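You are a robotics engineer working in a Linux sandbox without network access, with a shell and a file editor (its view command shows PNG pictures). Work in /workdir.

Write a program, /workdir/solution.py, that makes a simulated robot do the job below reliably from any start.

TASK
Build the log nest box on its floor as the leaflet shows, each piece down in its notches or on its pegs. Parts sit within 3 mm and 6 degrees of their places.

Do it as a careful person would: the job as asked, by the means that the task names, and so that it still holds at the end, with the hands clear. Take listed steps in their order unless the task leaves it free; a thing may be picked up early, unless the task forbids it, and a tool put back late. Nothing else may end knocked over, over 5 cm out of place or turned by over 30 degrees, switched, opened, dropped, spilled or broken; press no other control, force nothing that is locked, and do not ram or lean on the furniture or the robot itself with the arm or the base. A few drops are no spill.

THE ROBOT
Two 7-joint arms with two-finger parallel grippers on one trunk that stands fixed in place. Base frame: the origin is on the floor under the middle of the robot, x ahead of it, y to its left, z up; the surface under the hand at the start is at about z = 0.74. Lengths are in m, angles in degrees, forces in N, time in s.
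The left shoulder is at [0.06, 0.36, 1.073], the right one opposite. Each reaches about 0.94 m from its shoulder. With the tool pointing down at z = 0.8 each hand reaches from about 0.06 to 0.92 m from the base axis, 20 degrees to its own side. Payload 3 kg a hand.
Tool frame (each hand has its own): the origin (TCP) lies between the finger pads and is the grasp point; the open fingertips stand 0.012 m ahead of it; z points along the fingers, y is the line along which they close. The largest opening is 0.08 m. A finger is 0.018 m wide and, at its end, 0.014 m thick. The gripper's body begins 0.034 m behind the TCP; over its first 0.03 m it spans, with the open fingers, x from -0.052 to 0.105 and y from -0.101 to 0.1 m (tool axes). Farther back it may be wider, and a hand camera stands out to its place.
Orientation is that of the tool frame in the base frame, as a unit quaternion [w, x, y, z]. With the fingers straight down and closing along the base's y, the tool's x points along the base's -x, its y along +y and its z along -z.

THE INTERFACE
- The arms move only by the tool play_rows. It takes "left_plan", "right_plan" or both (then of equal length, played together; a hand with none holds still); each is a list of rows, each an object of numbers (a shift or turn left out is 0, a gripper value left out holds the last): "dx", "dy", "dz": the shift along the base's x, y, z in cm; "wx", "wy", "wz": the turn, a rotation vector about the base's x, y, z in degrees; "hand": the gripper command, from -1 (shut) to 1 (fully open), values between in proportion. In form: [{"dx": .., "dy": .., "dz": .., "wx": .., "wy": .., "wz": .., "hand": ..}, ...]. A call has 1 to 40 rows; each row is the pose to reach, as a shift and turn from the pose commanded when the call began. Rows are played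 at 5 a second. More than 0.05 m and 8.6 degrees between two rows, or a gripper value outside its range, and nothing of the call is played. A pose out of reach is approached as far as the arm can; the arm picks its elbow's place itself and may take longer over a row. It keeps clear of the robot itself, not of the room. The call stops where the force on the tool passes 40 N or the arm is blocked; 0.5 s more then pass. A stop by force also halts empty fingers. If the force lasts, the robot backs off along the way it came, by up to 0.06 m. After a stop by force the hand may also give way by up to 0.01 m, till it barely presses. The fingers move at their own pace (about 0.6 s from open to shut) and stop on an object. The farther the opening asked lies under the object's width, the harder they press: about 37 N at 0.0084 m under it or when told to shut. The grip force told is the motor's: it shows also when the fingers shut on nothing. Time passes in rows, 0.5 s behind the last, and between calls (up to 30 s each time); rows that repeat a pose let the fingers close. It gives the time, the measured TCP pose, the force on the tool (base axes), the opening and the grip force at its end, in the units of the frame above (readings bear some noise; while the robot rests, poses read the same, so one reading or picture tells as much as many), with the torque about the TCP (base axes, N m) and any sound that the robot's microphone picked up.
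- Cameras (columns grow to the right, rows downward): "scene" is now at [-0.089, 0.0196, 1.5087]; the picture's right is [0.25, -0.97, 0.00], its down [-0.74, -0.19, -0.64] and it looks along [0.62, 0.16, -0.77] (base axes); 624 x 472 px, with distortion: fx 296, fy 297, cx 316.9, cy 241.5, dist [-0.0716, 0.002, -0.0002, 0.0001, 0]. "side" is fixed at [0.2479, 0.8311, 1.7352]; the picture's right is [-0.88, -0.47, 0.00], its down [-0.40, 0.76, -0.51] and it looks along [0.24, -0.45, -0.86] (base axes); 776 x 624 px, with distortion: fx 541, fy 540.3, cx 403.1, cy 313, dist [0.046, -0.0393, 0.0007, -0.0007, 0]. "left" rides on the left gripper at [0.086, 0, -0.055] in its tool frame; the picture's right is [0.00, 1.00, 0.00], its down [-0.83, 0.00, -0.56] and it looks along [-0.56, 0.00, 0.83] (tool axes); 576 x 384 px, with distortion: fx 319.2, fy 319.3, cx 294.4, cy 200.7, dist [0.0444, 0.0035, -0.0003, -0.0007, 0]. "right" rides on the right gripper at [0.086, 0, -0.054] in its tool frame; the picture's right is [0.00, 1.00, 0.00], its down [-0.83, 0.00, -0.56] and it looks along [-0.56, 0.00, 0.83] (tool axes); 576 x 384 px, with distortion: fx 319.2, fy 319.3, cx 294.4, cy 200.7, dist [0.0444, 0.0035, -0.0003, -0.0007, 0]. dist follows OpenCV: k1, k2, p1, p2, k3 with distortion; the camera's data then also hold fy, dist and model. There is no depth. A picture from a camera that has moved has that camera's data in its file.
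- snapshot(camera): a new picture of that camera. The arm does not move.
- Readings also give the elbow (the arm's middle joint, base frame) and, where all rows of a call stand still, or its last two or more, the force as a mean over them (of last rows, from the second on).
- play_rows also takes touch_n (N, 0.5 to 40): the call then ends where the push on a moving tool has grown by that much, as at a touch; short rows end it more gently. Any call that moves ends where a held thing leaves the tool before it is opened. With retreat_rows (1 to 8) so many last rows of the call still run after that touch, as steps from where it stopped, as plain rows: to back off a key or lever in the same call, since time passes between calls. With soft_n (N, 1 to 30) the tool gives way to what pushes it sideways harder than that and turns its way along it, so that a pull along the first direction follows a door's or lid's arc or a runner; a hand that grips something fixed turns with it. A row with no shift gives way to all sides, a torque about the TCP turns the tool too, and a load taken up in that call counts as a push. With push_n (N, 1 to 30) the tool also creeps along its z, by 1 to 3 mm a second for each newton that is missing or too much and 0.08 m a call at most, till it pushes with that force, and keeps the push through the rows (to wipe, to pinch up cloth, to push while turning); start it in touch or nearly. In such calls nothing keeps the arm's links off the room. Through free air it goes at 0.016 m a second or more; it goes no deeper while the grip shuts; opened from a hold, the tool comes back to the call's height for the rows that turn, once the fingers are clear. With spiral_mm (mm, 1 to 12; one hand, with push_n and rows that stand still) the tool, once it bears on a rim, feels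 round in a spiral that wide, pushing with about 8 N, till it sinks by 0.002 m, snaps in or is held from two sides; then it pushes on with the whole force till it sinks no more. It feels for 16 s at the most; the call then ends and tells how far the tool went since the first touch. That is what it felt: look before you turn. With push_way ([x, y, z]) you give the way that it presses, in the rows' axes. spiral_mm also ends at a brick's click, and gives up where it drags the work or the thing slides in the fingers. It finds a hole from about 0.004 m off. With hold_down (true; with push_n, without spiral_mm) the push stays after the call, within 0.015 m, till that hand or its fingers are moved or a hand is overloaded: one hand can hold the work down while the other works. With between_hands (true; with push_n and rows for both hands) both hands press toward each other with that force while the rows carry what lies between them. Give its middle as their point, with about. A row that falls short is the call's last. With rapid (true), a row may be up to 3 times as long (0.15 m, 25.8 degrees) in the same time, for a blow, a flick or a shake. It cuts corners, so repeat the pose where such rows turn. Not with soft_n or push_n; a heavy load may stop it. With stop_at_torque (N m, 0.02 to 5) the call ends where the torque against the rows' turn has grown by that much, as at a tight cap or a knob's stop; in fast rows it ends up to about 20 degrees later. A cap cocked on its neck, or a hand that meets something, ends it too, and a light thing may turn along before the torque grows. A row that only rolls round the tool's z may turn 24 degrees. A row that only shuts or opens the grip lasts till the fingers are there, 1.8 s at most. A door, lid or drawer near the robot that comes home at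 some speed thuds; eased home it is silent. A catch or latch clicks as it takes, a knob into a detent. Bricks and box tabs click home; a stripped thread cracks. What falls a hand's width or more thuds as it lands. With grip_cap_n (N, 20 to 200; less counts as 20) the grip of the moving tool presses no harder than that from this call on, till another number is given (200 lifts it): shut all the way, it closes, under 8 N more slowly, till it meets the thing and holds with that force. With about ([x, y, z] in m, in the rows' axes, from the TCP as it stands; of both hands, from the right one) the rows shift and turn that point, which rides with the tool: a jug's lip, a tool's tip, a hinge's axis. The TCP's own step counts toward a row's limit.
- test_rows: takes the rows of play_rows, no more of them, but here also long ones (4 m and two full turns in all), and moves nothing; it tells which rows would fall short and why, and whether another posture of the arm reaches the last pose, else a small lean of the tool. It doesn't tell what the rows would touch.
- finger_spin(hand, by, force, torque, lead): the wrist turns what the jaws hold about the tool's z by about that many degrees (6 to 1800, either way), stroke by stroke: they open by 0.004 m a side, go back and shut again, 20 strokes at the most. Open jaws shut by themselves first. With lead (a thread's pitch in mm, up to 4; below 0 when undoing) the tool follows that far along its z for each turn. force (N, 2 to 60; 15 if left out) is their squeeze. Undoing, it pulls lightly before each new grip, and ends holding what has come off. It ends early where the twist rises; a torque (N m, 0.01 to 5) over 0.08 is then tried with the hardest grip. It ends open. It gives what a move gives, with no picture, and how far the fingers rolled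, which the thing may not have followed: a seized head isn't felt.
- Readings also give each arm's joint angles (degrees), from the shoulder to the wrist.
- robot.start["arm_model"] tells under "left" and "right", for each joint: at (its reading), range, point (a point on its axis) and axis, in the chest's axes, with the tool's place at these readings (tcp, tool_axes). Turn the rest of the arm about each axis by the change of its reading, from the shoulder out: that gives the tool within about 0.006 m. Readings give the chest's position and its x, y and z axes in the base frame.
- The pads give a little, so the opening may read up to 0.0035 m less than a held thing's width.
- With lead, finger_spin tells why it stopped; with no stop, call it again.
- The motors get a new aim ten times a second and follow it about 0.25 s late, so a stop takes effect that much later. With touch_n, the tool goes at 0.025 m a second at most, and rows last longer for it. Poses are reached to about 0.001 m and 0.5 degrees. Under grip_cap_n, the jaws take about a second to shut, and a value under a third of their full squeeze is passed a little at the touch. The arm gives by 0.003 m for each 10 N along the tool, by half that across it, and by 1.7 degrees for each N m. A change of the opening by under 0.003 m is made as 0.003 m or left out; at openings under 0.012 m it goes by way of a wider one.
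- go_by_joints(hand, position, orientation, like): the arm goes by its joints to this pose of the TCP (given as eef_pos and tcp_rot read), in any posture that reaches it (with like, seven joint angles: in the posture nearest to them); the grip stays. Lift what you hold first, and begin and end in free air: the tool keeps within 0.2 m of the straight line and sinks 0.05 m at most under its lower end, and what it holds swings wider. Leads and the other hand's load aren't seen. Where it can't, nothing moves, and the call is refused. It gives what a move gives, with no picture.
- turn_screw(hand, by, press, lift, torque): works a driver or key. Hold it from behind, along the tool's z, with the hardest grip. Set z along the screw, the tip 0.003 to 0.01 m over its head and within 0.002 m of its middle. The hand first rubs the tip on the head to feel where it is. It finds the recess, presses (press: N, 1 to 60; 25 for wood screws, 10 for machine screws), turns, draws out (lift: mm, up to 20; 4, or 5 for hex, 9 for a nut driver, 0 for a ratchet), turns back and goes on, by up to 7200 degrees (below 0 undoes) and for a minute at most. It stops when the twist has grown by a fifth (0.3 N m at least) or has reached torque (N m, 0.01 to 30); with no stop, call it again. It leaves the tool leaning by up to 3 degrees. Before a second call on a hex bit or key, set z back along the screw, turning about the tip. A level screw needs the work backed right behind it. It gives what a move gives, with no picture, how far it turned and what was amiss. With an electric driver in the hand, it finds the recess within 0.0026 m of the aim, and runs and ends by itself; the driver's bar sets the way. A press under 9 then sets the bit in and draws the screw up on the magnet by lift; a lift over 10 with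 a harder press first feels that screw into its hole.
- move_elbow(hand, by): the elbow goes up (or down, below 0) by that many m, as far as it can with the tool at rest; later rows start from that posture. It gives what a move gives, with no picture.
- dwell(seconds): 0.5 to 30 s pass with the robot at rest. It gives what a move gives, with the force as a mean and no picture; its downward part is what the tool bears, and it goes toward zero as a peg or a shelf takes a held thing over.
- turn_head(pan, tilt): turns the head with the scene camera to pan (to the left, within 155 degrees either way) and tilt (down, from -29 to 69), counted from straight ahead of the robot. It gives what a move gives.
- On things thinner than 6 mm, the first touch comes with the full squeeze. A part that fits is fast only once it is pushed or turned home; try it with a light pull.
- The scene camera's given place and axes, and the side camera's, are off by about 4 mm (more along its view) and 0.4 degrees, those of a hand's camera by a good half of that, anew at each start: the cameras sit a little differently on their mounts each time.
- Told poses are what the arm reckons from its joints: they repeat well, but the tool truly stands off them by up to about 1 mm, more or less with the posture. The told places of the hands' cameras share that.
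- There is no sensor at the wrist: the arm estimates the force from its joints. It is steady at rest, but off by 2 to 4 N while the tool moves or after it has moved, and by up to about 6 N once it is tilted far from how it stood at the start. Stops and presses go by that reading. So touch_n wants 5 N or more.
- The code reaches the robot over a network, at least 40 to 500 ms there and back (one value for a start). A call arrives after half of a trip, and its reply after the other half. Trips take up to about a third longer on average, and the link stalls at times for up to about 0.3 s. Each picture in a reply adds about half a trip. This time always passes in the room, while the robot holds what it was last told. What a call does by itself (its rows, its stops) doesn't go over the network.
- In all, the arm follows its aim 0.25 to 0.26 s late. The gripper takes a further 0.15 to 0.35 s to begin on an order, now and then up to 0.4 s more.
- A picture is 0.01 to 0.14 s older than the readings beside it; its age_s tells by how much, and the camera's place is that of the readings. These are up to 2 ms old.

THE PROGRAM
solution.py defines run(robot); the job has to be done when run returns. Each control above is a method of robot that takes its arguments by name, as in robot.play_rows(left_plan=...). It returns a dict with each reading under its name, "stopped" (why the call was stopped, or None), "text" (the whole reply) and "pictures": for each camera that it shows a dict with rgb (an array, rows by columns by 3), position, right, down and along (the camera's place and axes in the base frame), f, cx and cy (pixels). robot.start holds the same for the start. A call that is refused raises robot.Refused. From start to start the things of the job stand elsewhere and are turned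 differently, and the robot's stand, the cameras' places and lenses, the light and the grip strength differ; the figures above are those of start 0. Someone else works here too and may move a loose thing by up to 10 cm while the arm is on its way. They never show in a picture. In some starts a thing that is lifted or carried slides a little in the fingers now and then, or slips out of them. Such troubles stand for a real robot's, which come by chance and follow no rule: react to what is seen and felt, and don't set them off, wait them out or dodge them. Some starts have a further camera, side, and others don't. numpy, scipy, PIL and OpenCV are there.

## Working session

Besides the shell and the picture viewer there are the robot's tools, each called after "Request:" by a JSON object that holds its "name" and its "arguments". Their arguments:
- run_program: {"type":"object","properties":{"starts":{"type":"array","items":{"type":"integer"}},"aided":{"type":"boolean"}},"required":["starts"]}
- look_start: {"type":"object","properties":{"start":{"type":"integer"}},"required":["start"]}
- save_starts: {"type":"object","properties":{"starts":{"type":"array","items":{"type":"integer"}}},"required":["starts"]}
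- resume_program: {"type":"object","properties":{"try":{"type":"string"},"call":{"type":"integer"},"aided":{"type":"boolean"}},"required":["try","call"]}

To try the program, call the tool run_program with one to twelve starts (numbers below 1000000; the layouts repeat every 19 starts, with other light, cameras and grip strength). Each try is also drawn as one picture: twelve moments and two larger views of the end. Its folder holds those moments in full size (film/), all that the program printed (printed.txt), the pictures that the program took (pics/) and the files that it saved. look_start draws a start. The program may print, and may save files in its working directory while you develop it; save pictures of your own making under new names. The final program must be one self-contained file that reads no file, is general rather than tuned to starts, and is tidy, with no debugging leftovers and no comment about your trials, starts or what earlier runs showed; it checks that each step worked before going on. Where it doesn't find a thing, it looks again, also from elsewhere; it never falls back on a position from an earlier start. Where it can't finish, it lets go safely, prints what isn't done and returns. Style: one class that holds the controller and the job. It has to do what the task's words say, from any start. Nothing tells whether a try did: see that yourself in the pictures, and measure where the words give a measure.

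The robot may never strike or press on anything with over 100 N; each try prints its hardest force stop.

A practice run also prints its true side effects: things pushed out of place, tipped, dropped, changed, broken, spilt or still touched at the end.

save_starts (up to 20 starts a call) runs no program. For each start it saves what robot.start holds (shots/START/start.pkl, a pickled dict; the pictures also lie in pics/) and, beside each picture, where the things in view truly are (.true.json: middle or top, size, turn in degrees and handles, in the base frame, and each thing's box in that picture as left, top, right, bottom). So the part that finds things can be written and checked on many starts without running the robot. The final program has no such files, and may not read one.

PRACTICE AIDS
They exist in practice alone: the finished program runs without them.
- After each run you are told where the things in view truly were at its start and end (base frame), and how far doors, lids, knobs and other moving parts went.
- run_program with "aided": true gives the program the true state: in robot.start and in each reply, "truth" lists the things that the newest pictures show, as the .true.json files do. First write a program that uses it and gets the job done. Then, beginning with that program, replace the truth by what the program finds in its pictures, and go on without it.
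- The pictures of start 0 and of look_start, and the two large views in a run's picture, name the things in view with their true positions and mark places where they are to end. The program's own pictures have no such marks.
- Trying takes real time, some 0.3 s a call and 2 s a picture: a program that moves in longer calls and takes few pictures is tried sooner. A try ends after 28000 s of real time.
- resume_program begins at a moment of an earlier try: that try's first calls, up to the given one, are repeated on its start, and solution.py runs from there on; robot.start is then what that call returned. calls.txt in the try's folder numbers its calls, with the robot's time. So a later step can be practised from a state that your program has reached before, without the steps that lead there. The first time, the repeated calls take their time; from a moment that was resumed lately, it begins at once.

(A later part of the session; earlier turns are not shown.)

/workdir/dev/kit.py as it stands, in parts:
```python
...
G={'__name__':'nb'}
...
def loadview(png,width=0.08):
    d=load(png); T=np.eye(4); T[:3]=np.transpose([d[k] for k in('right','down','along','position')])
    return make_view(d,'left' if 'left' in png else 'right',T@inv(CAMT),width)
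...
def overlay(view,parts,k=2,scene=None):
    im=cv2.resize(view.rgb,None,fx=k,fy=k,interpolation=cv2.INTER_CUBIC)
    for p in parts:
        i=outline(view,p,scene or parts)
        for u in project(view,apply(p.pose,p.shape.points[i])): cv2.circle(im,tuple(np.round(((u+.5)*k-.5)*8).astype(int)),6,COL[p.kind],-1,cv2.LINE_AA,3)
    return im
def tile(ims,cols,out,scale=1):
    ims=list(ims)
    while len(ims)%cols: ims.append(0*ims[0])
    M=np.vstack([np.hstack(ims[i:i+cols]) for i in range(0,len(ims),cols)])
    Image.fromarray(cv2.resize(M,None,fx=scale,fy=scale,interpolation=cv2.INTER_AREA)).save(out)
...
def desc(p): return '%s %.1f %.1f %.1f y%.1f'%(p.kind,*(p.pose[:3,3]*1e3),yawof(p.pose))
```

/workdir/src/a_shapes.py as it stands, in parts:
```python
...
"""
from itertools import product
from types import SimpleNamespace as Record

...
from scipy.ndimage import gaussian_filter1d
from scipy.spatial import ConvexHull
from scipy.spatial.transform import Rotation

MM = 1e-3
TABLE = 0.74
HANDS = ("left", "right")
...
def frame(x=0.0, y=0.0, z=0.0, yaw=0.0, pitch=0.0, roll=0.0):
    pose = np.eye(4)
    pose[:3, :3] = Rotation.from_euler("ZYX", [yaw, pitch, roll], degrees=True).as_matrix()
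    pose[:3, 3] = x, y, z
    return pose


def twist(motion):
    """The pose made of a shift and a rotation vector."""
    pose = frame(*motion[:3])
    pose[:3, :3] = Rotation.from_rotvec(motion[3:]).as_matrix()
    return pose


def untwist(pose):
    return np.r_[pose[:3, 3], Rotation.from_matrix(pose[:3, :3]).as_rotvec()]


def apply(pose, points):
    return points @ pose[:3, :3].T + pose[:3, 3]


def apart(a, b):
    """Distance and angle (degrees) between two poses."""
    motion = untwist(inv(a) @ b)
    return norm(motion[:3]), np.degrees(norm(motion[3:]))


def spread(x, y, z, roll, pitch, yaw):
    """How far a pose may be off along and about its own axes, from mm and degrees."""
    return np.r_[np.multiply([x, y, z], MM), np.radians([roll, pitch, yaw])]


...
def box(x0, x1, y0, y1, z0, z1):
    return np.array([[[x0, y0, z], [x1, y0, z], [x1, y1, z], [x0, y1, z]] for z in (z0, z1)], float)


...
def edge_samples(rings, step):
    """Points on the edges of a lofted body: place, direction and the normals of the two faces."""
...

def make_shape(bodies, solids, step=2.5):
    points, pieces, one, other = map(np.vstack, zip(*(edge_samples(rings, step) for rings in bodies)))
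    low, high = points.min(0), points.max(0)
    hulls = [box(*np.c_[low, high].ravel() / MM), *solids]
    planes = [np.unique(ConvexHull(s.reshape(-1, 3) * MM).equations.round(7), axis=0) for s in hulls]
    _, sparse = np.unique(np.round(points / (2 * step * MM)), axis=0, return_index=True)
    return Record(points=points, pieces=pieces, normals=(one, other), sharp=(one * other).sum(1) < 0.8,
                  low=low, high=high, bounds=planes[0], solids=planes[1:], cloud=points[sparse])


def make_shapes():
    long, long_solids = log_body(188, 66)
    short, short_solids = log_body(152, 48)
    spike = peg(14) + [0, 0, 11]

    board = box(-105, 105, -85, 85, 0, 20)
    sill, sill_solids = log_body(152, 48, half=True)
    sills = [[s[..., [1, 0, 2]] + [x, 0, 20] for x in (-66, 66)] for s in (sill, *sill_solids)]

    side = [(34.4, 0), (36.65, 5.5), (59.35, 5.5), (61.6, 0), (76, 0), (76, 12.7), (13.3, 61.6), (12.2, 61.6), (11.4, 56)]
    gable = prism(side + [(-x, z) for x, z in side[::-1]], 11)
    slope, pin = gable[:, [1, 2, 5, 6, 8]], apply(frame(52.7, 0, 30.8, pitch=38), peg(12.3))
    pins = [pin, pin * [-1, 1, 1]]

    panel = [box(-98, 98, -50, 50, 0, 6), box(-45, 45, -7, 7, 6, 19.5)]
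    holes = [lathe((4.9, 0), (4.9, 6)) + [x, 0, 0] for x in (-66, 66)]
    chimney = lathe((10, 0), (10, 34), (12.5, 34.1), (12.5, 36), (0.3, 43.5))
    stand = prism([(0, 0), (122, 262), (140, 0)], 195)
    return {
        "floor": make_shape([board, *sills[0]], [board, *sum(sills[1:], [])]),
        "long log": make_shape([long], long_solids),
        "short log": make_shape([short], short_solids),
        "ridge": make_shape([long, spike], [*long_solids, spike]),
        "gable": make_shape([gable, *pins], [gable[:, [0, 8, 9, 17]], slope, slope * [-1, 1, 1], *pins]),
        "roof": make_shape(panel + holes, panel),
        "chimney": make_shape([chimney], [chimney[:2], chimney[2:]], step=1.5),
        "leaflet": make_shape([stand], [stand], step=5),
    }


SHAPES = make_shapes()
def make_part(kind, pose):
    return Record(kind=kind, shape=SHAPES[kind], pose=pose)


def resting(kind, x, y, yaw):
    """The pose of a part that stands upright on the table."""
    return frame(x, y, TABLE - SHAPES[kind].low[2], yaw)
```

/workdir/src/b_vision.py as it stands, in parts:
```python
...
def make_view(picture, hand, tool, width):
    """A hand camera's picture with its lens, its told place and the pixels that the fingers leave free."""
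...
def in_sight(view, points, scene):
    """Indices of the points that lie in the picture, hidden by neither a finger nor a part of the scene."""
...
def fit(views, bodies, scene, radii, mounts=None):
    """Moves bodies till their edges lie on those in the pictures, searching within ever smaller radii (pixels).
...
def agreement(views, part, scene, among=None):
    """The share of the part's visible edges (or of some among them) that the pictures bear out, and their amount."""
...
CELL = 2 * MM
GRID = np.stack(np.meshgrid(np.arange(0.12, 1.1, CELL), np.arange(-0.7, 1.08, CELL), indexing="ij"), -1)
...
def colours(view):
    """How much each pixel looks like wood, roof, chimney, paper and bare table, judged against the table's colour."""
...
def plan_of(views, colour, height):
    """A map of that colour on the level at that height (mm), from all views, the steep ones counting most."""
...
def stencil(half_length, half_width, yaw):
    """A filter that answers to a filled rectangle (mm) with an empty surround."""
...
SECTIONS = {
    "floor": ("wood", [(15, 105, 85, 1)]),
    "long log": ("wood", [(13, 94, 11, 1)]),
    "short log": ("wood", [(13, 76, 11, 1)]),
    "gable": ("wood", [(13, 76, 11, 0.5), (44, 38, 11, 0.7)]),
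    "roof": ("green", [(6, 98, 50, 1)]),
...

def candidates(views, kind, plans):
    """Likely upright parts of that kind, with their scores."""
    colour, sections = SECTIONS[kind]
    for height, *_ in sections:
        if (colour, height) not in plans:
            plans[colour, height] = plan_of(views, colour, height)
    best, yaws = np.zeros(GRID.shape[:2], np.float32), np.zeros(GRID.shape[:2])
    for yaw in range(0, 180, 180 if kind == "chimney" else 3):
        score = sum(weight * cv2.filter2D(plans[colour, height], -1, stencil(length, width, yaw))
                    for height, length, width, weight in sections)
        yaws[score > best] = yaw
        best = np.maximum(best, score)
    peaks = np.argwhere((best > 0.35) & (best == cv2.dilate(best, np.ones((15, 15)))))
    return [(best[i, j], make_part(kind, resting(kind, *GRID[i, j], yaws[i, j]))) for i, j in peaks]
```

View /workdir/v/a.png

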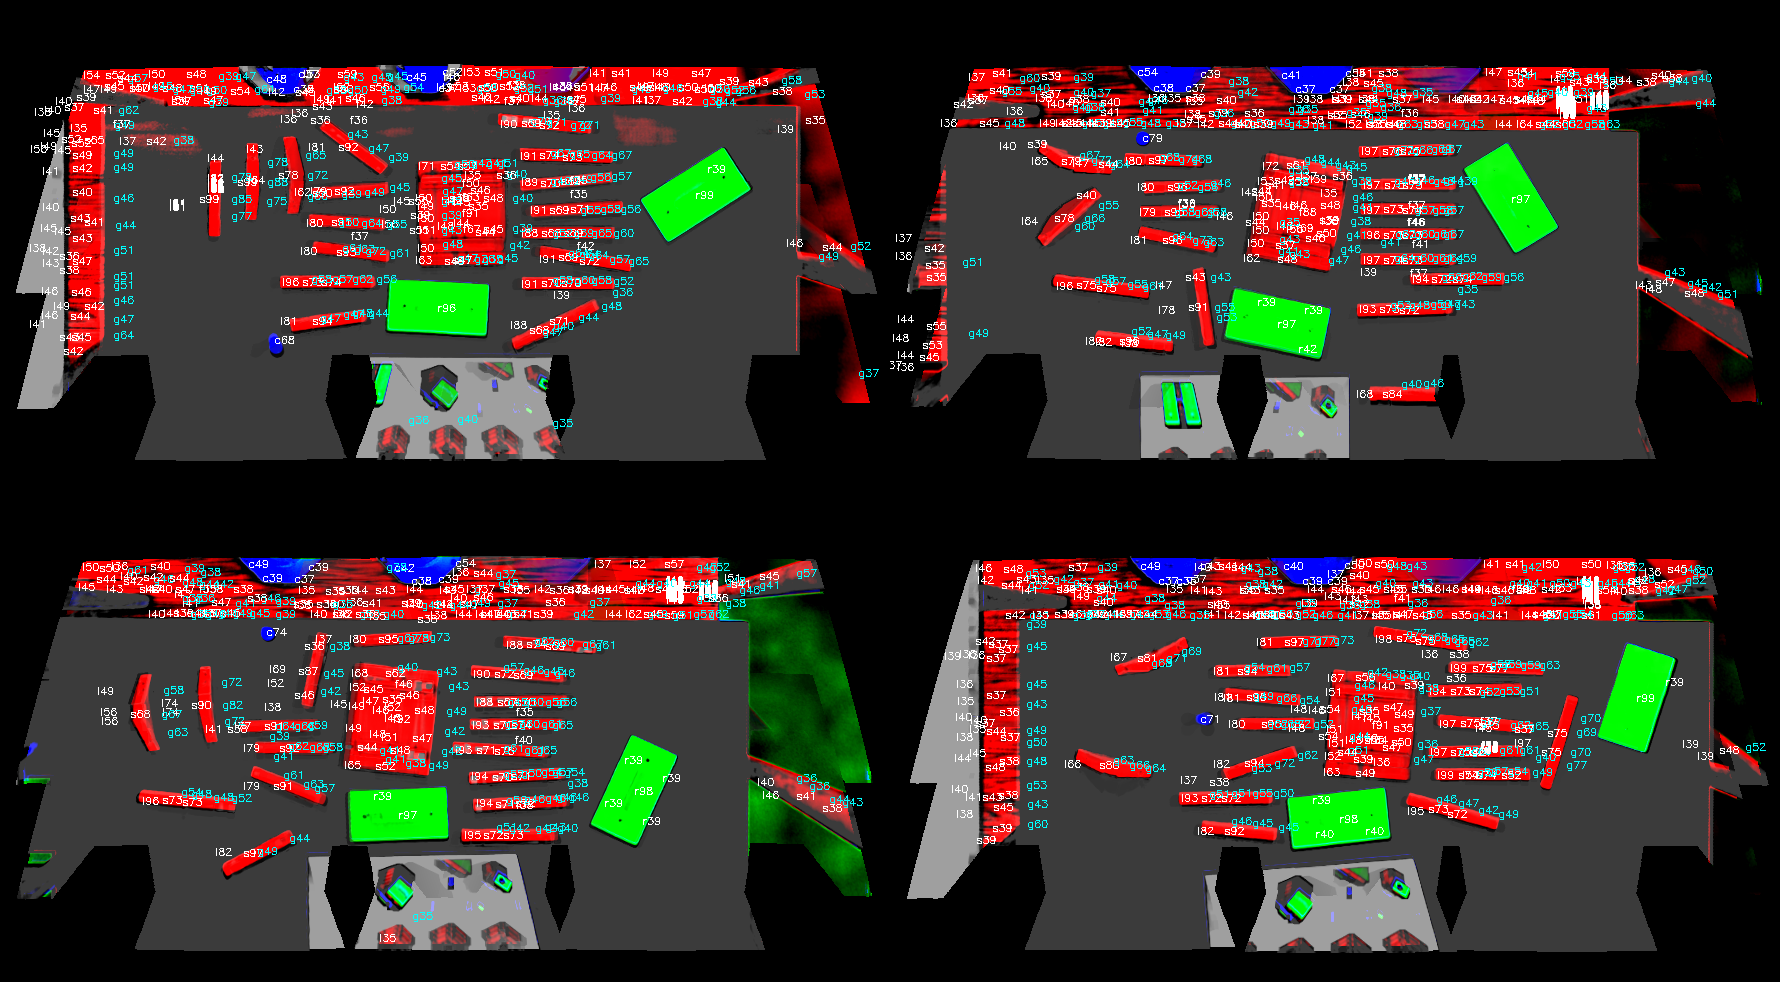

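```bash
cd /workdir; python3 - <<'E'
import re
s=open('src/a_shapes.py').read()
old=s[s.index("def make_shape(bodies"):s.index("def make_shapes():")]
new='''def make_shape(bodies, solids, step=2.5):
    """Edge samples for fitting, convex solids for hiding, and a cloud of surface points for clearances."""
    points, pieces, one, other = map(np.vstack, zip(*(edge_samples(rings, step) for rings in bodies)))
    low, high = points.min(0), points.max(0)
    hulls = [ConvexHull(s.reshape(-1, 3) * MM) for s in (box(*np.c_[low, high].ravel() / MM), *solids)]
    planes = [np.unique(hull.equations.round(7), axis=0) for hull in hulls]
    blend = np.array([(i, j, 30 - i - j) for i in range(31) for j in range(31 - i)]) / 30
    skin = np.vstack([points] + [(blend @ hull.points[hull.simplices]).reshape(-1, 3) for hull in hulls[1:]])
    _, sparse = np.unique(np.round(skin / (2.2 * step * MM)) @ [1e6, 1e3, 1], return_index=True)
    return Record(points=points, pieces=pieces, normals=(one, other), sharp=(one * other).sum(1) < 0.8,
                  low=low, high=high, bounds=planes[0], solids=planes[1:], cloud=skin[sparse])


'''
s=s.replace(old,new)
s=s.replace("from itertools import product\n","from functools import cache\nfrom itertools import islice, product\n")
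s=s.replace("from scipy.spatial import ConvexHull\n","from scipy.spatial import ConvexHull, cKDTree\n")
s+='''

def heading(pose):
    return np.degrees(np.arctan2(pose[1, 0], pose[0, 0]))


def cloud_of(parts):
    return np.vstack([np.zeros((0, 3))] + [apply(part.pose, part.shape.cloud) for part in parts])


def leaflet_steps():
    """The pieces in the leaflet's order, each with its place in the floor's frame."""
    steps = []
    for course in range(7):
        z = (31 + 11 * course) * MM
        for side in (-1, 1):
            steps.append(("short log", frame(side * 66 * MM, 0, z, 90)) if course % 2 else
                         ("long log", frame(0, side * 48 * MM, z)))
    steps += [("gable", frame(side * 66 * MM, 0, 97 * MM, 90)) for side in (-1, 1)]
    steps += [("ridge", frame(z=158.5 * MM))]
    steps += [("roof", frame(0, side * 52.7 * MM, 127.8 * MM, roll=-side * 38)) for side in (-1, 1)]
    return steps + [("chimney", frame(z=169.5 * MM))]


STEPS = leaflet_steps()
'''
open('src/a_shapes.py','w').write(s)
s=open('src/b_vision.py').read()
old=s[s.index("def candidates("):]
new='''def candidates(views, kinds, least):
    """Likely upright parts of these kinds, the likeliest first."""
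    plans = {key: plan_of(views, *key) for key in {(SECTIONS[k][0], s[0]) for k in kinds for s in SECTIONS[k][1]}}
    found = []
    for kind in kinds:
        colour, sections = SECTIONS[kind]
        best, yaws = np.zeros(GRID.shape[:2], np.float32), np.zeros(GRID.shape[:2])
        for yaw in range(0, 180, 180 if kind == "chimney" else 4):
            score = sum(weight * cv2.filter2D(plans[colour, height], -1, stencil(length, width, yaw))
                        for height, length, width, weight in sections)
            yaws[score > best] = yaw
            best = np.maximum(best, score)
        for i, j in np.argwhere((best > least) & (best == cv2.dilate(best, np.ones((15, 15))))):
            found.append((best[i, j], make_part(kind, resting(kind, *GRID[i, j], yaws[i, j]))))
    return [part for _, part in sorted(found, key=lambda pair: -pair[0])]


def overlaps(part, others):
    """Whether a good share of the part stands on the ground plan of the others."""
    for other in others:
        local = apply(inv(other.pose), cloud_of([part]))[:, :2]
        if ((local > other.shape.low[:2] - 4 * MM) & (local < other.shape.high[:2] + 4 * MM)).all(1).mean() > 0.3:
            return True
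    return False


def find_leaflet(views):
    """The leaflet on its stand, from the bright band of its lower edge."""
    paper = plan_of(views, "paper", 6)
    scores = {yaw: cv2.filter2D(paper, -1, stencil(195, 10, 90 + yaw)) for yaw in range(-45, 46, 3)}
    yaw = max(scores, key=lambda k: scores[k].max())
    x, y = GRID.reshape(-1, 2)[scores[yaw].argmax()]
    return make_part("leaflet", resting("leaflet", x, y, yaw) @ frame(-8 * MM))
'''
s=s.replace(old,new)
open('src/b_vision.py','w').write(s)
E
cat > src/c_arm.py <<'E'


# ---------------------------------------------------------------- the hand and its ways to hold a part

DOWN = np.diag([-1.0, 1.0, -1.0, 1.0])
WRIST_BACK, WRIST_ASIDE, ARM_LENGTH = 0.207, 0.088, 0.714
WIDTHS = {"long log": 22, "short log": 22, "ridge": 22, "gable": 22, "roof": 14, "chimney": 20}
# kind: height of the grasp point over the part's origin, and its shifts towards the hand's camera (mm)
GRASPS = {"long log": (4.5, (18, 30, 4, 40, -15, -35)), "short log": (4.5, (3, 14, 24, -12, -24)),
          "ridge": (4.5, (18, 30, 4, 40, -15, -35)), "gable": (51, (0,)), "roof": (19.5, (0, 15, -15, 28)),
          "chimney": (22, (0,))}


def turns(kind):
    """The turns about its own upright that leave a part looking the same."""
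    return [frame(yaw=yaw) for yaw in range(0, 360, 30 if kind == "chimney" else 180)]


def hand_boxes(shut, opening):
    """The hand as columns along the tool's z (mm): from x, to x, from |y|, to |y|, and how far ahead each reaches."""
    inner, outer = shut / 2, opening / 2
    return np.array([(-9, 9, inner, outer + 14, 12), (-10, 10, inner, outer + 20, -7), (-11, 11, inner, outer + 27, -14),
                     (-35, 35, -1, 104, -31), (-55, -30, -1, 21, -42), (30, 116, -1, 21, -41), (-98, 98, -1, 98, -102)])


def gap_to(cloud, tool, boxes):
    """The least distance (mm, 40 at most) between the hand's columns and the cloud."""
    local = apply(inv(tool), cloud) / MM
    local = local[(abs(local[:, :2]) < 160).all(1) & (local[:, 2] < boxes[:, 4].max() + 40)]
    x, y, z = local[:, :1], abs(local[:, 1:2]), local[:, 2:]
    x0, x1, y0, y1, ahead = boxes.T
    return np.maximum.reduce([x0 - x, x - x1, np.where(y0 < 0, -99, y0 - y), y - y1, z - ahead]).min(initial=40)


def gap_to_table(tool, boxes):
    corners = np.array([(x, y, b[4]) for b in boxes for x in b[:2] for y in (b[3], -b[3])]) * MM
    return (apply(tool, corners)[:, 2].min() - TABLE) / MM


@cache
def grips(kind):
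    """Ways to hold a part, the plainest first. Each has the tool's pose in the part's frame.

    A rolled grip meets a log off its flat sides: it serves to fetch the log, not to build with.
    """
    height, shifts = GRASPS[kind]
    rolls = [(0, 0)]
    if kind in ("long log", "short log", "ridge"):
        rolls += [(side * roll, rise) for side in (-1, 1) for roll, rise in ((7, 1.5), (12, 3), (16, 5), (20, 7))]
    found = []
    for (rank, shift), pitch, (roll, rise) in product(enumerate(shifts), (0, 12, -12, 22, 32), rolls):
        lean = frame(-shift * MM, 0, 0 if roll else height * MM, roll=roll) @ frame(pitch=pitch)
        back = (height if roll else 0) + rise + 9 * np.tan(np.radians(abs(pitch))) - 12 * (1 / np.cos(np.radians(pitch)) - 1)
        pose = lean @ frame(z=back * MM) @ DOWN
        if gap_to(SHAPES[kind].cloud, pose, hand_boxes(WIDTHS[kind] + 12, WIDTHS[kind] + 12)) > 0.8:
            cost = 0.4 * rank + abs(pitch) / 8 + (4 + abs(roll) / 2 if roll else 0)
            found += [Record(pose=turn @ pose, cost=cost, rolled=roll != 0) for turn in turns(kind)]
    return sorted(found, key=lambda grip: grip.cost)


def backed(tool, distance):
    return tool @ frame(z=-distance * MM)


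def raised(pose, distance):
    return frame(z=distance * MM) @ pose
E
cat > src/d_job.py <<'E'


# ---------------------------------------------------------------- the controller and the job

ON_TABLE = spread(8, 8, 0.4, 0.05, 0.05, 4)
HOUSE = spread(2, 2, 0.6, 0.08, 0.08, 0.7)
IN_HAND = spread(5, 0.4, 2, 0.7, 3, 0.4)
IN_PLACE = spread(2, 2, 3, 2, 2, 1.5)


class NestBoxBuilder:
    """Finds the parts, and builds them up piece by piece. What goes amiss raises a RuntimeError and is tried anew."""

    def __init__(self, robot):
        self.robot = robot
        self.readings = robot.start
        arms = robot.start["arm_model"]
        self.shoulders = {h: np.add(robot.start["chest position"], arms[h]["point"][0]) for h in HANDS}
        self.wrist_middles = {h: np.mean(arms[h]["range"][6]) * np.sign(arms[h]["axis"][6][2]) for h in HANDS}
        self.mounts = {hand: np.eye(4) for hand in HANDS}
        self.house = []
        self.loose = []
        self.fixtures = []
        self.ground = None
        self.held = None

    # ------------------------------------------------------------ moving

    def tool(self, hand):
        pose = frame(*self.readings[hand + "_eef_pos"])
        pose[:3, :3] = Rotation.from_quat(np.roll(self.readings[hand + "_tcp_rot"], -1)).as_matrix()
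        return pose

    def width(self, hand):
        return self.readings[hand + "_width"] / MM

    def polar(self, hand, tool):
        """A tool pose seen from the shoulder: bearing, radius, height, twist against the bearing, and two leans."""
        x, y, _ = tool[:3, 3] - self.shoulders[hand]
        bearing, middle = np.degrees(np.arctan2(y, x)), self.wrist_middles[hand]
        turned = tool @ DOWN
        yaw = np.degrees(np.arctan2(turned[1, 0] - turned[0, 1], turned[0, 0] + turned[1, 1]))
        lean = np.degrees(untwist(frame(yaw=-yaw) @ turned)[3:5])
        return np.array([bearing, np.hypot(x, y), tool[2, 3], (yaw - bearing - middle + 180) % 360 - 180 + middle, *lean])

    def from_polar(self, hand, polar):
        bearing, radius, z, yaw, *lean = polar
        return (frame(*self.shoulders[hand][:2], z, bearing) @ frame(radius, yaw=yaw)
                @ twist(np.r_[0, 0, 0, np.radians(lean), 0]) @ DOWN)

    def strain(self, hand, tool):
        """How awkward a pose is for the arm; infinite out of reach."""
        x, y, z = apply(inv(tool), self.shoulders[hand])
        stretch = np.hypot(np.hypot(x, y) - WRIST_ASIDE, z + WRIST_BACK)
        if stretch > ARM_LENGTH - 0.004:
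            return np.inf
        yaw = self.polar(hand, tool)[3]
        if abs(yaw - self.wrist_middles[hand]) > 152:
            return np.inf
        return 0.03 / (ARM_LENGTH - stretch) + max(0.25 - stretch, 0) * 80 + (yaw / 130) ** 2

    def arm_gap(self, hand, tool, cloud):
        """The least distance (mm) between the cloud and the forearm, which keeps above the line from wrist to shoulder."""
        wrist = apply(tool, np.array([0, 0, -WRIST_BACK]))
        arm, tall = self.shoulders[hand] - wrist, cloud[cloud[:, 2] > wrist[2] - 0.13] - wrist
        return norm(tall - np.outer(np.clip(tall @ arm / (arm @ arm), 0, 1), arm), axis=1).min(initial=1) / MM - 80

    def rows(self, hand, poses, opening=None):
        start, rows, last = self.tool(hand), [], np.zeros(3)
        for pose in poses:
            turn = Rotation.from_matrix(pose[:3, :3] @ start[:3, :3].T).as_rotvec(degrees=True)
            last = min(turn, turn * (1 - 360 / max(norm(turn), 1e-9)), key=lambda way: norm(way - last))
            row = dict(zip(("dx", "dy", "dz", "wx", "wy", "wz"), np.r_[(pose - start)[:3, 3] * 100, last].tolist()))
            rows.append(row if opening is None else {**row, "hand": float(np.clip(opening / 40 - 1, -1, 1))})
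        return {hand + "_plan": rows}

    def play(self, hand, poses, opening=None, **options):
        """Plays the poses, and tells whether they were played to the end."""
        poses = [*poses, poses[-1]]
        for chunk in np.array_split(poses, -(-len(poses) // 40)):
            self.readings = self.robot.play_rows(**self.rows(hand, chunk, opening), **options)
            if self.held and self.held.hand == hand and self.width(hand) < WIDTHS[self.held.part.kind] - 6:
                kind, self.held = self.held.part.kind, None
                raise RuntimeError(f"the {kind} left the fingers")
            if self.readings["stopped"]:
                return False
        return True

    def line(self, hand, goal, step=30, opening=None, **options):
        """Moves straight to the goal in steps of that many mm, and tells whether it got there."""
        start = self.tool(hand)
        distance, angle = apart(start, goal)
        count = int(max(distance / MM / step, angle / 6)) + 1
        poses = [start @ twist(untwist(inv(start) @ goal) * (k + 1) / count) for k in range(count)]
        return self.play(hand, poses, opening, **options) and apart(self.tool(hand), goal)[0] < 3 * MM

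    def move(self, hand, goal, step=30, opening=None):
        if not self.line(hand, goal, step, opening):
            raise RuntimeError(f"the {hand} hand did not get where it should ({self.readings['stopped']})")

    def set_fingers(self, hand, opening):
        self.play(hand, [self.tool(hand)] * 3, opening)

    def scene(self):
        return self.house + self.loose + self.fixtures

    def route(self, hand, start, goal, load=None):
        """Poses that lead over everything, swinging about the shoulder; None if there is no clear way."""
        cloud = cloud_of([part for part in self.scene() if not (load and part is load.part)])
        boxes = hand_boxes(0, 50)
        if load:
            local = apply(inv(load.grip), load.part.shape.cloud) / MM
            boxes = np.vstack([boxes, (local[:, 0].min(), local[:, 0].max(), -1, abs(local[:, 1]).max(), local[:, 2].max())])
        a, b = self.polar(hand, start), self.polar(hand, goal)
        wanted = min(28, *(gap_to(cloud, pose, boxes) - 2 for pose in (start, goal)))
        ways = sorted(product(np.arange(0, 0.25, 0.03), (1, 0.62, 0.5, 0.38)), key=lambda way: way[0] + 0.25 * (1 - way[1]))
        for rise, radius in ways:
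            nodes = np.array([a, a, a, b, b, b])
            nodes[1:5, 2] = np.maximum(nodes[1:5, 2], min(a[2], b[2]) + rise)
            nodes[2:4, 1] = np.minimum(nodes[2:4, 1], radius)
            poses = []
            for one, other in zip(nodes, nodes[1:]):
                way = abs(other - one)
                length = norm([np.radians(way[0]) * max(one[1], other[1]), way[1], way[2]])
                count = int(np.ceil(max(length / 0.042, norm([abs((other - one)[[0, 3]].sum()), *way[4:]]) / 7)))
                poses += [self.from_polar(hand, one + (other - one) * (k + 1) / count) for k in range(count)]
            if all(gap_to(cloud, pose, boxes) >= wanted and self.arm_gap(hand, pose, cloud) > 0
                   and gap_to_table(pose, boxes) > 10 for pose in poses):
                return poses or [goal]
        return None

    def travel(self, hand, goal, opening=None):
        load = self.held if self.held and self.held.hand == hand else None
        poses = self.route(hand, self.tool(hand), goal, load)
        if poses is None:
            raise RuntimeError(f"no clear way for the {hand} hand")
        if not self.play(hand, poses, opening):
            raise RuntimeError(f"the {hand} hand was stopped on its way ({self.readings['stopped']})")
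        if apart(self.tool(hand), goal)[0] > 3 * MM:
            self.move(hand, goal)

    def park(self, hand):
        outward = np.sign(self.shoulders[hand][1])
        goal = self.from_polar(hand, (42 * outward, 0.38, TABLE + 0.34, 0, 0, 16))
        if apart(self.tool(hand), goal)[0] > 0.01:
            self.travel(hand, goal, 80)

    # ------------------------------------------------------------ looking

    def look(self, hand):
        picture = self.robot.snapshot(camera=hand)["pictures"][hand]
        view = make_view(picture, hand, self.tool(hand), self.width(hand) * MM)
        view.pose = view.told @ self.mounts[hand]
        return view

    def overview(self):
        """Pictures of the whole table from both hands."""
        views = []
        for hand, other in (HANDS, HANDS[::-1]):
            self.park(other)
            outward = np.sign(self.shoulders[hand][1])
            for bearing, radius in ((42, 0.38), (0, 0.36), (-42, 0.38), (-38, 0.64), (-14, 0.64), (10, 0.64), (34, 0.64)):
                self.travel(hand, self.from_polar(hand, (bearing * outward, radius, TABLE + 0.34, 0, 0, 16)), 80)
                views.append(self.look(hand))
        self.park(hand)
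        for view in views:
            view.colours = colours(view)
        return views
E
cat > src/z_dev.py <<'E'


def run(robot):
    import pickle
    job = NestBoxBuilder(robot)
    views = job.overview()
    print('t', job.readings['time'], job.readings['left_elbow'])
E
cat src/?_*.py > solution.py; python3 -c "
import time;t=time.time()
import solution as S;print(time.time()-t,{k:(len(s.points),len(s.cloud)) for k,s in S.SHAPES.items()},{k:len(S.grips(k)) for k in S.WIDTHS})
print(S.frame(pitch=16)@S.DOWN)"
```

```text
0.5034065246582031 {'floor': (2792, 2788), 'long log': (2450, 720), 'short log': (1988, 568), 'ridge': (2650, 731), 'gable': (854, 804), 'roof': (880, 1331), 'chimney': (1000, 415), 'leaflet': (512, 2161)} {'long log': 540, 'short log': 450, 'ridge': 524, 'gable': 10, 'roof': 40, 'chimney': 60}
[[-0.9612617   0.         -0.27563736  0.        ]
 [ 0.          1.          0.          0.        ]
 [ 0.27563736  0.         -0.9612617   0.        ]
 [ 0.          0.          0.          1.        ]]
```

Request:
{"name": "run_program", "arguments": {"starts": [0,2,3,5,8,18]}}

```text
start 0: the program ran to its end; ended at 45 s after 31 calls; force stops 0; side effects: none; picture: runs/007_start0/film.png
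truly, at the start (base frame, m): nest box floor middle [0.543, 0.223, 0.755], turned -179.0 degrees; long notched log middle [0.367, 0.389, 0.751], turned -95.0 degrees; long notched log middle [0.431, 0.433, 0.751], turned -92.0 degrees; short notched log middle [0.413, 0.009, 0.751], turned 53.0 degrees; short notched log middle [0.758, -0.043, 0.751], turned -83.0 degrees; long notched log middle [0.482, 0.431, 0.751], turned -84.0 degrees; long notched log middle [0.538, 0.451, 0.751], turned -87.0 degrees; short notched log middle [0.5, 0.0, 0.751], turned 93.0 degrees; short notched log middle [0.562, -0.006, 0.751], turned -94.0 degrees; long notched log middle [0.585, 0.435, 0.751], turned -90.0 degrees; long notched log middle [0.636, 0.469, 0.751], turned 81.0 degrees; short notched log middle [0.513, -0.269, 0.751], turned -1.0 degrees; short notched log middle [0.621, 0.003, 0.751], turned -98.0 degrees; long notched log middle [0.685, 0.435, 0.751], turned -90.0 degrees; long notched log middle [0.767, 0.409, 0.751], turned 116.0 degrees; holed gable middle [0.468, -0.116, 0.771], turned -88.0 degrees
truly, at the end (base frame, m): nest box floor middle [0.543, 0.223, 0.755], turned -179.0 degrees; long notched log middle [0.367, 0.389, 0.751], turned -95.0 degrees; long notched log middle [0.431, 0.433, 0.751], turned -92.0 degrees; short notched log middle [0.413, 0.009, 0.751], turned 53.0 degrees; short notched log middle [0.758, -0.043, 0.751], turned -83.0 degrees; long notched log middle [0.482, 0.431, 0.751], turned -84.0 degrees; long notched log middle [0.538, 0.451, 0.751], turned -87.0 degrees; short notched log middle [0.5, 0.0, 0.751], turned 93.0 degrees; short notched log middle [0.562, -0.006, 0.751], turned -94.0 degrees; long notched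 log middle [0.585, 0.435, 0.751], turned -90.0 degrees; long notched log middle [0.636, 0.469, 0.751], turned 81.0 degrees; short notched log middle [0.513, -0.269, 0.751], turned -1.0 degrees; short notched log middle [0.621, 0.003, 0.751], turned -98.0 degrees; long notched log middle [0.685, 0.435, 0.751], turned -90.0 degrees; long notched log middle [0.767, 0.409, 0.751], turned 116.0 degrees; holed gable middle [0.468, -0.116, 0.771], turned -88.0 degrees
t 44.5 [0.0168, 0.3658, 1.397]

start 2: the program ran to its end; ended at 49 s after 31 calls; force stops 0; side effects: none; picture: runs/007_start2/film.png
truly, at the start (base frame, m): nest box floor middle [0.573, 0.088, 0.755], turned -6.0 degrees; long notched log middle [0.425, 0.402, 0.751], turned -94.0 degrees; long notched log middle [0.484, 0.337, 0.751], turned -94.0 degrees; short notched log middle [0.48, -0.073, 0.751], turned -12.0 degrees; short notched log middle [0.414, 0.09, 0.751], turned 94.0 degrees; long notched log middle [0.539, 0.344, 0.751], turned -89.0 degrees; long notched log middle [0.585, 0.335, 0.751], turned -90.0 degrees; short notched log middle [0.709, -0.126, 0.751], turned -112.0 degrees; short notched log middle [0.592, -0.144, 0.751], turned -89.0 degrees; long notched log middle [0.636, 0.301, 0.751], turned -93.0 degrees; long notched log middle [0.687, 0.334, 0.751], turned -87.0 degrees; short notched log middle [0.635, -0.115, 0.751], turned -90.0 degrees; short notched log middle [0.844, -0.183, 0.751], turned 118.0 degrees; long notched log middle [0.741, 0.343, 0.751], turned -87.0 degrees; long notched log middle [0.804, 0.32, 0.751], turned -89.0 degrees; holed gable middle [0.55, -0.283, 0.771], turned -85.0 degrees
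truly, at the end (base frame, m): nest box floor middle [0.573, 0.088, 0.755], turned -6.0 degrees; long notched log middle [0.425, 0.402, 0.751], turned -94.0 degrees; long notched log middle [0.484, 0.337, 0.751], turned -94.0 degrees; short notched log middle [0.48, -0.073, 0.751], turned -12.0 degrees; short notched log middle [0.414, 0.09, 0.751], turned 94.0 degrees; long notched log middle [0.539, 0.344, 0.751], turned -89.0 degrees; long notched log middle [0.585, 0.335, 0.751], turned -90.0 degrees; short notched log middle [0.709, -0.126, 0.751], turned -112.0 degrees; short notched log middle [0.592, -0.144, 0.751], turned -89.0 degrees; long notched log middle [0.636, 0.301, 0.751], turned -93.0 degrees; long notched log middle [0.687, 0.334, 0.751], turned -87.0 degrees; short notched log middle [0.635, -0.115, 0.751], turned -90.0 degrees; short notched log middle [0.844, -0.183, 0.751], turned 118.0 degrees; long notched log middle [0.741, 0.343, 0.751], turned -87.0 degrees; long notched log middle [0.804, 0.32, 0.751], turned -89.0 degrees; holed gable middle [0.55, -0.283, 0.771], turned -85.0 degrees
t 49.3 [0.0109, 0.3738, 1.3959]

start 3: the program ran to its end; ended at 55 s after 31 calls; force stops 0; side effects: none; picture: runs/007_start3/film.png
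truly, at the start (base frame, m): nest box floor middle [0.585, 0.262, 0.755], turned 175.0 degrees; long notched log middle [0.414, 0.359, 0.751], turned 81.0 degrees; long notched log middle [0.473, 0.512, 0.751], turned -91.0 degrees; short notched log middle [0.421, 0.118, 0.751], turned -88.0 degrees; short notched log middle [0.479, 0.024, 0.751], turned -89.0 degrees; long notched log middle [0.517, 0.469, 0.751], turned -88.0 degrees; long notched log middle [0.584, 0.49, 0.751], turned -95.0 degrees; short notched log middle [0.531, 0.043, 0.751], turned -95.0 degrees; short notched log middle [0.585, 0.073, 0.751], turned -89.0 degrees; long notched log middle [0.639, 0.47, 0.751], turned -89.0 degrees; long notched log middle [0.685, 0.485, 0.751], turned -90.0 degrees; short notched log middle [0.663, 0.039, 0.751], turned -71.0 degrees; short notched log middle [0.798, -0.004, 0.751], turned -96.0 degrees; long notched log middle [0.759, 0.425, 0.751], turned -106.0 degrees; long notched log middle [0.62, 0.638, 0.751], turned 163.0 degrees; holed gable middle [0.451, -0.179, 0.771], turned -158.0 degrees
truly, at the end (base frame, m): nest box floor middle [0.585, 0.262, 0.755], turned 175.0 degrees; long notched log middle [0.414, 0.359, 0.751], turned 81.0 degrees; long notched log middle [0.473, 0.512, 0.751], turned -91.0 degrees; short notched log middle [0.421, 0.118, 0.751], turned -88.0 degrees; short notched log middle [0.479, 0.024, 0.751], turned -89.0 degrees; long notched log middle [0.517, 0.469, 0.751], turned -88.0 degrees; long notched log middle [0.584, 0.49, 0.751], turned -95.0 degrees; short notched log middle [0.531, 0.043, 0.751], turned -95.0 degrees; short notched log middle [0.585, 0.073, 0.751], turned -89.0 degrees; long notched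 log middle [0.639, 0.47, 0.751], turned -89.0 degrees; long notched log middle [0.685, 0.485, 0.751], turned -90.0 degrees; short notched log middle [0.663, 0.039, 0.751], turned -71.0 degrees; short notched log middle [0.798, -0.004, 0.751], turned -96.0 degrees; long notched log middle [0.759, 0.425, 0.751], turned -106.0 degrees; long notched log middle [0.62, 0.638, 0.751], turned 163.0 degrees; holed gable middle [0.451, -0.179, 0.771], turned -158.0 degrees
t 54.7 [0.019, 0.3639, 1.397]

start 5: the program ran to its end; ended at 42 s after 31 calls; force stops 0; side effects: none; picture: runs/007_start5/film.png
truly, at the start (base frame, m): nest box floor middle [0.54, 0.119, 0.755], turned 169.0 degrees; long notched log middle [0.418, 0.331, 0.751], turned -88.0 degrees; long notched log middle [0.485, 0.335, 0.751], turned -90.0 degrees; short notched log middle [0.441, -0.156, 0.751], turned -92.0 degrees; short notched log middle [0.493, -0.118, 0.751], turned -87.0 degrees; long notched log middle [0.535, 0.335, 0.751], turned -90.0 degrees; long notched log middle [0.585, 0.335, 0.751], turned -90.0 degrees; short notched log middle [0.544, -0.124, 0.751], turned -89.0 degrees; short notched log middle [0.6, -0.129, 0.751], turned 78.0 degrees; long notched log middle [0.635, 0.335, 0.751], turned -90.0 degrees; long notched log middle [0.674, 0.434, 0.751], turned 90.0 degrees; short notched log middle [0.732, -0.076, 0.751], turned 8.0 degrees; short notched log middle [0.802, -0.214, 0.751], turned 84.0 degrees; long notched log middle [0.734, 0.328, 0.751], turned -88.0 degrees; long notched log middle [0.903, 0.352, 0.751], turned 90.0 degrees; holed gable middle [0.436, -0.328, 0.771], turned -17.0 degrees
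truly, at the end (base frame, m): nest box floor middle [0.54, 0.119, 0.755], turned 169.0 degrees; long notched log middle [0.418, 0.331, 0.751], turned -88.0 degrees; long notched log middle [0.485, 0.335, 0.751], turned -90.0 degrees; short notched log middle [0.441, -0.156, 0.751], turned -92.0 degrees; short notched log middle [0.493, -0.118, 0.751], turned -87.0 degrees; long notched log middle [0.535, 0.335, 0.751], turned -90.0 degrees; long notched log middle [0.585, 0.335, 0.751], turned -90.0 degrees; short notched log middle [0.544, -0.124, 0.751], turned -89.0 degrees; short notched log middle [0.6, -0.129, 0.751], turned 78.0 degrees; long notched log middle [0.635, 0.335, 0.751], turned -90.0 degrees; long notched log middle [0.674, 0.434, 0.751], turned 90.0 degrees; short notched log middle [0.732, -0.076, 0.751], turned 8.0 degrees; short notched log middle [0.802, -0.214, 0.751], turned 84.0 degrees; long notched log middle [0.734, 0.328, 0.751], turned -88.0 degrees; long notched log middle [0.903, 0.352, 0.751], turned 90.0 degrees; holed gable middle [0.436, -0.328, 0.771], turned -17.0 degrees
t 41.8 [0.014, 0.3709, 1.3959]

start 8: the program ran to its end; ended at 45 s after 31 calls; force stops 0; side effects: none; picture: runs/007_start8/film.png
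truly, at the start (base frame, m): nest box floor middle [0.597, 0.28, 0.755], turned -174.0 degrees; long notched log middle [0.425, 0.55, 0.751], turned -81.0 degrees; long notched log middle [0.497, 0.534, 0.751], turned -90.0 degrees; short notched log middle [0.425, 0.168, 0.751], turned 79.0 degrees; short notched log middle [0.531, 0.073, 0.751], turned -77.0 degrees; long notched log middle [0.535, 0.535, 0.751], turned -90.0 degrees; long notched log middle [0.629, 0.495, 0.751], turned -88.0 degrees; short notched log middle [0.715, -0.157, 0.751], turned -29.0 degrees; short notched log middle [0.592, 0.076, 0.751], turned -90.0 degrees; long notched log middle [0.754, 0.706, 0.751], turned 84.0 degrees; long notched log middle [0.696, 0.55, 0.751], turned -85.0 degrees; short notched log middle [0.637, 0.066, 0.751], turned -88.0 degrees; short notched log middle [0.707, 0.088, 0.751], turned -83.0 degrees; long notched log middle [0.606, 0.705, 0.751], turned -9.0 degrees; long notched log middle [0.877, 0.628, 0.751], turned 98.0 degrees; holed gable middle [0.531, -0.073, 0.771], turned -61.0 degrees
truly, at the end (base frame, m): nest box floor middle [0.597, 0.28, 0.755], turned -174.0 degrees; long notched log middle [0.425, 0.55, 0.751], turned -81.0 degrees; long notched log middle [0.497, 0.534, 0.751], turned -90.0 degrees; short notched log middle [0.425, 0.168, 0.751], turned 79.0 degrees; short notched log middle [0.531, 0.073, 0.751], turned -77.0 degrees; long notched log middle [0.535, 0.535, 0.751], turned -90.0 degrees; long notched log middle [0.629, 0.495, 0.751], turned -88.0 degrees; short notched log middle [0.715, -0.157, 0.751], turned -29.0 degrees; short notched log middle [0.592, 0.076, 0.751], turned -90.0 degrees; long notched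 log middle [0.754, 0.706, 0.751], turned 84.0 degrees; long notched log middle [0.696, 0.55, 0.751], turned -85.0 degrees; short notched log middle [0.637, 0.066, 0.751], turned -88.0 degrees; short notched log middle [0.707, 0.088, 0.751], turned -83.0 degrees; long notched log middle [0.606, 0.705, 0.751], turned -9.0 degrees; long notched log middle [0.877, 0.628, 0.751], turned 98.0 degrees; holed gable middle [0.531, -0.073, 0.771], turned -61.0 degrees
t 44.5 [0.0191, 0.3641, 1.3968]

start 18: the program ran to its end; ended at 42 s after 31 calls; force stops 0; side effects: none; picture: runs/007_start18/film.png
truly, at the start (base frame, m): nest box floor middle [0.568, 0.19, 0.755], turned 168.0 degrees; long notched log middle [0.435, 0.414, 0.751], turned -95.0 degrees; long notched log middle [0.494, 0.45, 0.751], turned -89.0 degrees; short notched log middle [0.438, -0.011, 0.751], turned -86.0 degrees; short notched log middle [0.512, -0.016, 0.751], turned -89.0 degrees; long notched log middle [0.543, 0.416, 0.751], turned -93.0 degrees; long notched log middle [0.592, 0.416, 0.751], turned -90.0 degrees; short notched log middle [0.589, -0.279, 0.751], turned 0.0 degrees; short notched log middle [0.809, -0.061, 0.751], turned -87.0 degrees; long notched log middle [0.64, 0.422, 0.751], turned -86.0 degrees; long notched log middle [0.69, 0.427, 0.751], turned -93.0 degrees; short notched log middle [0.629, -0.1, 0.751], turned 86.0 degrees; short notched log middle [0.702, -0.03, 0.751], turned -83.0 degrees; long notched log middle [0.74, 0.435, 0.751], turned -90.0 degrees; long notched log middle [0.871, 0.445, 0.751], turned 94.0 degrees; holed gable middle [0.523, -0.167, 0.771], turned 128.0 degrees
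truly, at the end (base frame, m): nest box floor middle [0.568, 0.19, 0.755], turned 168.0 degrees; long notched log middle [0.435, 0.414, 0.751], turned -95.0 degrees; long notched log middle [0.494, 0.45, 0.751], turned -89.0 degrees; short notched log middle [0.438, -0.011, 0.751], turned -86.0 degrees; short notched log middle [0.512, -0.016, 0.751], turned -89.0 degrees; long notched log middle [0.543, 0.416, 0.751], turned -93.0 degrees; long notched log middle [0.592, 0.416, 0.751], turned -90.0 degrees; short notched log middle [0.589, -0.279, 0.751], turned 0.0 degrees; short notched log middle [0.809, -0.061, 0.751], turned -87.0 degrees; long notched log middle [0.64, 0.422, 0.751], turned -86.0 degrees; long notched log middle [0.69, 0.427, 0.751], turned -93.0 degrees; short notched log middle [0.629, -0.1, 0.751], turned 86.0 degrees; short notched log middle [0.702, -0.03, 0.751], turned -83.0 degrees; long notched log middle [0.74, 0.435, 0.751], turned -90.0 degrees; long notched log middle [0.871, 0.445, 0.751], turned 94.0 degrees; holed gable middle [0.523, -0.167, 0.771], turned 128.0 degrees
t 41.7 [0.012, 0.3699, 1.396]
```

```bash
cd /workdir; cat >> src/b_vision.py <<'E'


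def find_ground(views):
    """A map of the table's top."""
    bare = cv2.morphologyEx((plan_of(views, "bare", 0) > 0.6).astype(np.uint8), cv2.MORPH_OPEN, np.ones((25, 25)))
    rim = max(cv2.findContours(bare, cv2.RETR_EXTERNAL, cv2.CHAIN_APPROX_SIMPLE)[0], key=cv2.contourArea)
    return cv2.fillConvexPoly(0 * bare, cv2.convexHull(rim), 1)


def cells(points):
    return tuple(np.clip(np.round((points[..., :2] - GRID[0, 0]) / CELL), 0, np.subtract(GRID.shape[:2], 1)).astype(int).T)


def likeness(views, part, scene):
    """How well the pictures bear out a part: its lengthwise edges and the others count alike."""
    lengthwise = abs(part.shape.pieces[:, 0]) > 0.99 * norm(part.shape.pieces, axis=1)
    shares = [agreement(views, part, scene, among) for among in (lengthwise, ~lengthwise)]
    return np.mean([share for share, amount in shares if amount > 4] or [0])


def best_views(views, part, count=5):
    """The views that show most of a part."""
    def shown(view):
        points = cloud_of([part])[::10]
        return len(in_sight(view, points, [])) / norm(view.pose[:3, 3] - points.mean(0))
    return sorted(views, key=shown)[-count:]
E
cat > dev/t2.py <<'E'
from kit import *
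ON_TABLE=G['ON_TABLE']
ims=[]
for s in map(int,sys.argv[1:]):
    views=[loadview(f) for f in sorted(glob.glob(f'runs/007_start{s}/pics/*.png')) if '000_' not in f]
    t=time.time()
    for v in views: v.colours=colours(v)
    ground=find_ground(views); leaf=find_leaflet(views); print('t',time.time()-t)
    C=[c for c in candidates(views,list(SECTIONS),0.5) if ground[cells(c.pose[:3,3])]]; print('t',time.time()-t,len(C))
    sure=[]
    for c in C[:45]:
        if not overlaps(c,sure+[leaf]) and len(sure)<14: sure.append(c)
    mounts={h:np.eye(4) for h in HANDS}
    fit(views,[([p],ON_TABLE) for p in sure],sure+[leaf],(6,5,4,3,2,2),mounts); print('t',time.time()-t,{h:(untwist(m)*[1e3,1e3,1e3,57.3,57.3,57.3]).round(2) for h,m in mounts.items()})
    fit(views,[([leaf],spread(15,15,.5,.05,.05,3))],[leaf],(12,10,8,6,4,3)); print(desc(leaf),likeness(views,leaf,[leaf]))
    parts=[]
    for c in C:
        if overlaps(c,parts+[leaf]): continue
        fam=['long log','short log','gable']; fam=fam if c.kind in fam else [c.kind]
        vs=best_views(views,c); r=[]
        for k in fam:
            o=make_part(k,resting(k,*c.pose[:2,3],heading(c.pose))); fit(vs,[([o],ON_TABLE)],[leaf],(8,6,4,3,2)); r.append((likeness(vs,o,parts+[leaf]),o))
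        b=max(r,key=lambda q:q[0]); 
        pg=''
        if b[1].kind=='long log':
            o=make_part('ridge',b[1].pose); pg='peg %.2f %.0f'%agreement(views,o,parts,o.shape.points[:,2]>0.0125)
        if b[1].kind in('gable','chimney','floor') or b[0]<.75 or (pg and float(pg.split()[1])>.2): print(c.kind,[round(float(q[0]),2) for q in r],desc(b[1]),pg)
        if b[0]>0.5: parts.append(b[1])
    print('t',time.time()-t,len(parts))
    ims+=[overlay(views[i],parts+[leaf],1) for i in (3,4,5,11)]
tile(ims,4,'v/a.png',0.85)
E
python3 dev/t2.py 0 5 8
```

```text
t 1.7593095302581787
t 10.470704793930054 46
t 11.463958978652954 {'left': array([-1.91, -0.24,  3.78, -0.03,  0.15, -0.05]), 'right': array([ 0.1 , -1.03, -2.46,  0.05,  0.25, -0.1 ])}
leaflet 834.7 214.7 740.4 y-0.0 0.694524986362603
long log [0.91, 0.63, 0.5] long log 681.1 -45.0 751.0 y89.6 peg 0.85 39
short log [0.4, 0.45, 0.91] gable 480.0 -196.4 740.1 y-1.3 
short log [0.41, 0.49, 0.91] gable 467.7 -116.8 740.1 y2.3 
chimney [0.88] chimney 799.3 -151.1 740.0 y-0.5 
gable [0.49, 0.53, 0.4] short log 388.6 -23.1 751.2 y53.0 
t 13.728060722351074 10
t 1.8884563446044922
t 10.218113422393799 75
t 11.66108751296997 {'left': array([ 1.68, -1.24,  0.44,  0.09,  0.08, -0.05]), 'right': array([ 2.4 ,  0.31,  1.68, -0.1 , -0.24,  0.1 ])}
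leaflet 873.2 61.0 740.5 y0.1 0.4915098838208374
long log [0.89, 0.66, 0.49] long log 734.6 329.5 751.0 y91.8 peg 0.21 37
long log [0.89, 0.65, 0.48] long log 535.0 336.3 750.9 y90.1 peg 0.37 24
long log [0.91, 0.69, 0.53] long log 903.7 352.9 751.0 y89.6 peg 0.38 9
long log [0.89, 0.66, 0.52] long log 484.9 336.3 751.0 y90.0 peg 0.28 46
floor [0.87] floor 540.4 119.8 739.5 y169.0 
long log [0.31, 0.37, 0.33] short log 869.1 814.4 751.0 y22.1 
gable [0.43, 0.48, 0.34] short log 607.7 -89.0 751.2 y78.6 
gable [0.4, 0.41, 0.39] short log 881.5 284.2 751.0 y88.8 
t 15.030343532562256 14
t 1.686455249786377
t 9.762497425079346 37
t 10.665477514266968 {'left': array([ 3.04, -1.09,  5.16,  0.26,  0.15,  0.06]), 'right': array([0.35, 0.15, 3.39, 0.03, 0.31, 0.13])}
leaflet 218.7 -695.0 740.2 y0.0 0.6361059346587512
long log [0.87, 0.67, 0.43] long log 804.5 76.6 751.2 y110.0 peg 0.90 29
chimney [0.84] chimney 576.0 -191.8 740.1 y-0.4 
short log [0.38, 0.41, 0.9] gable 455.7 -227.3 740.1 y124.9 
short log [0.4, 0.48, 0.9] gable 529.5 -73.1 740.0 y29.2 
t 12.78373384475708 10
```

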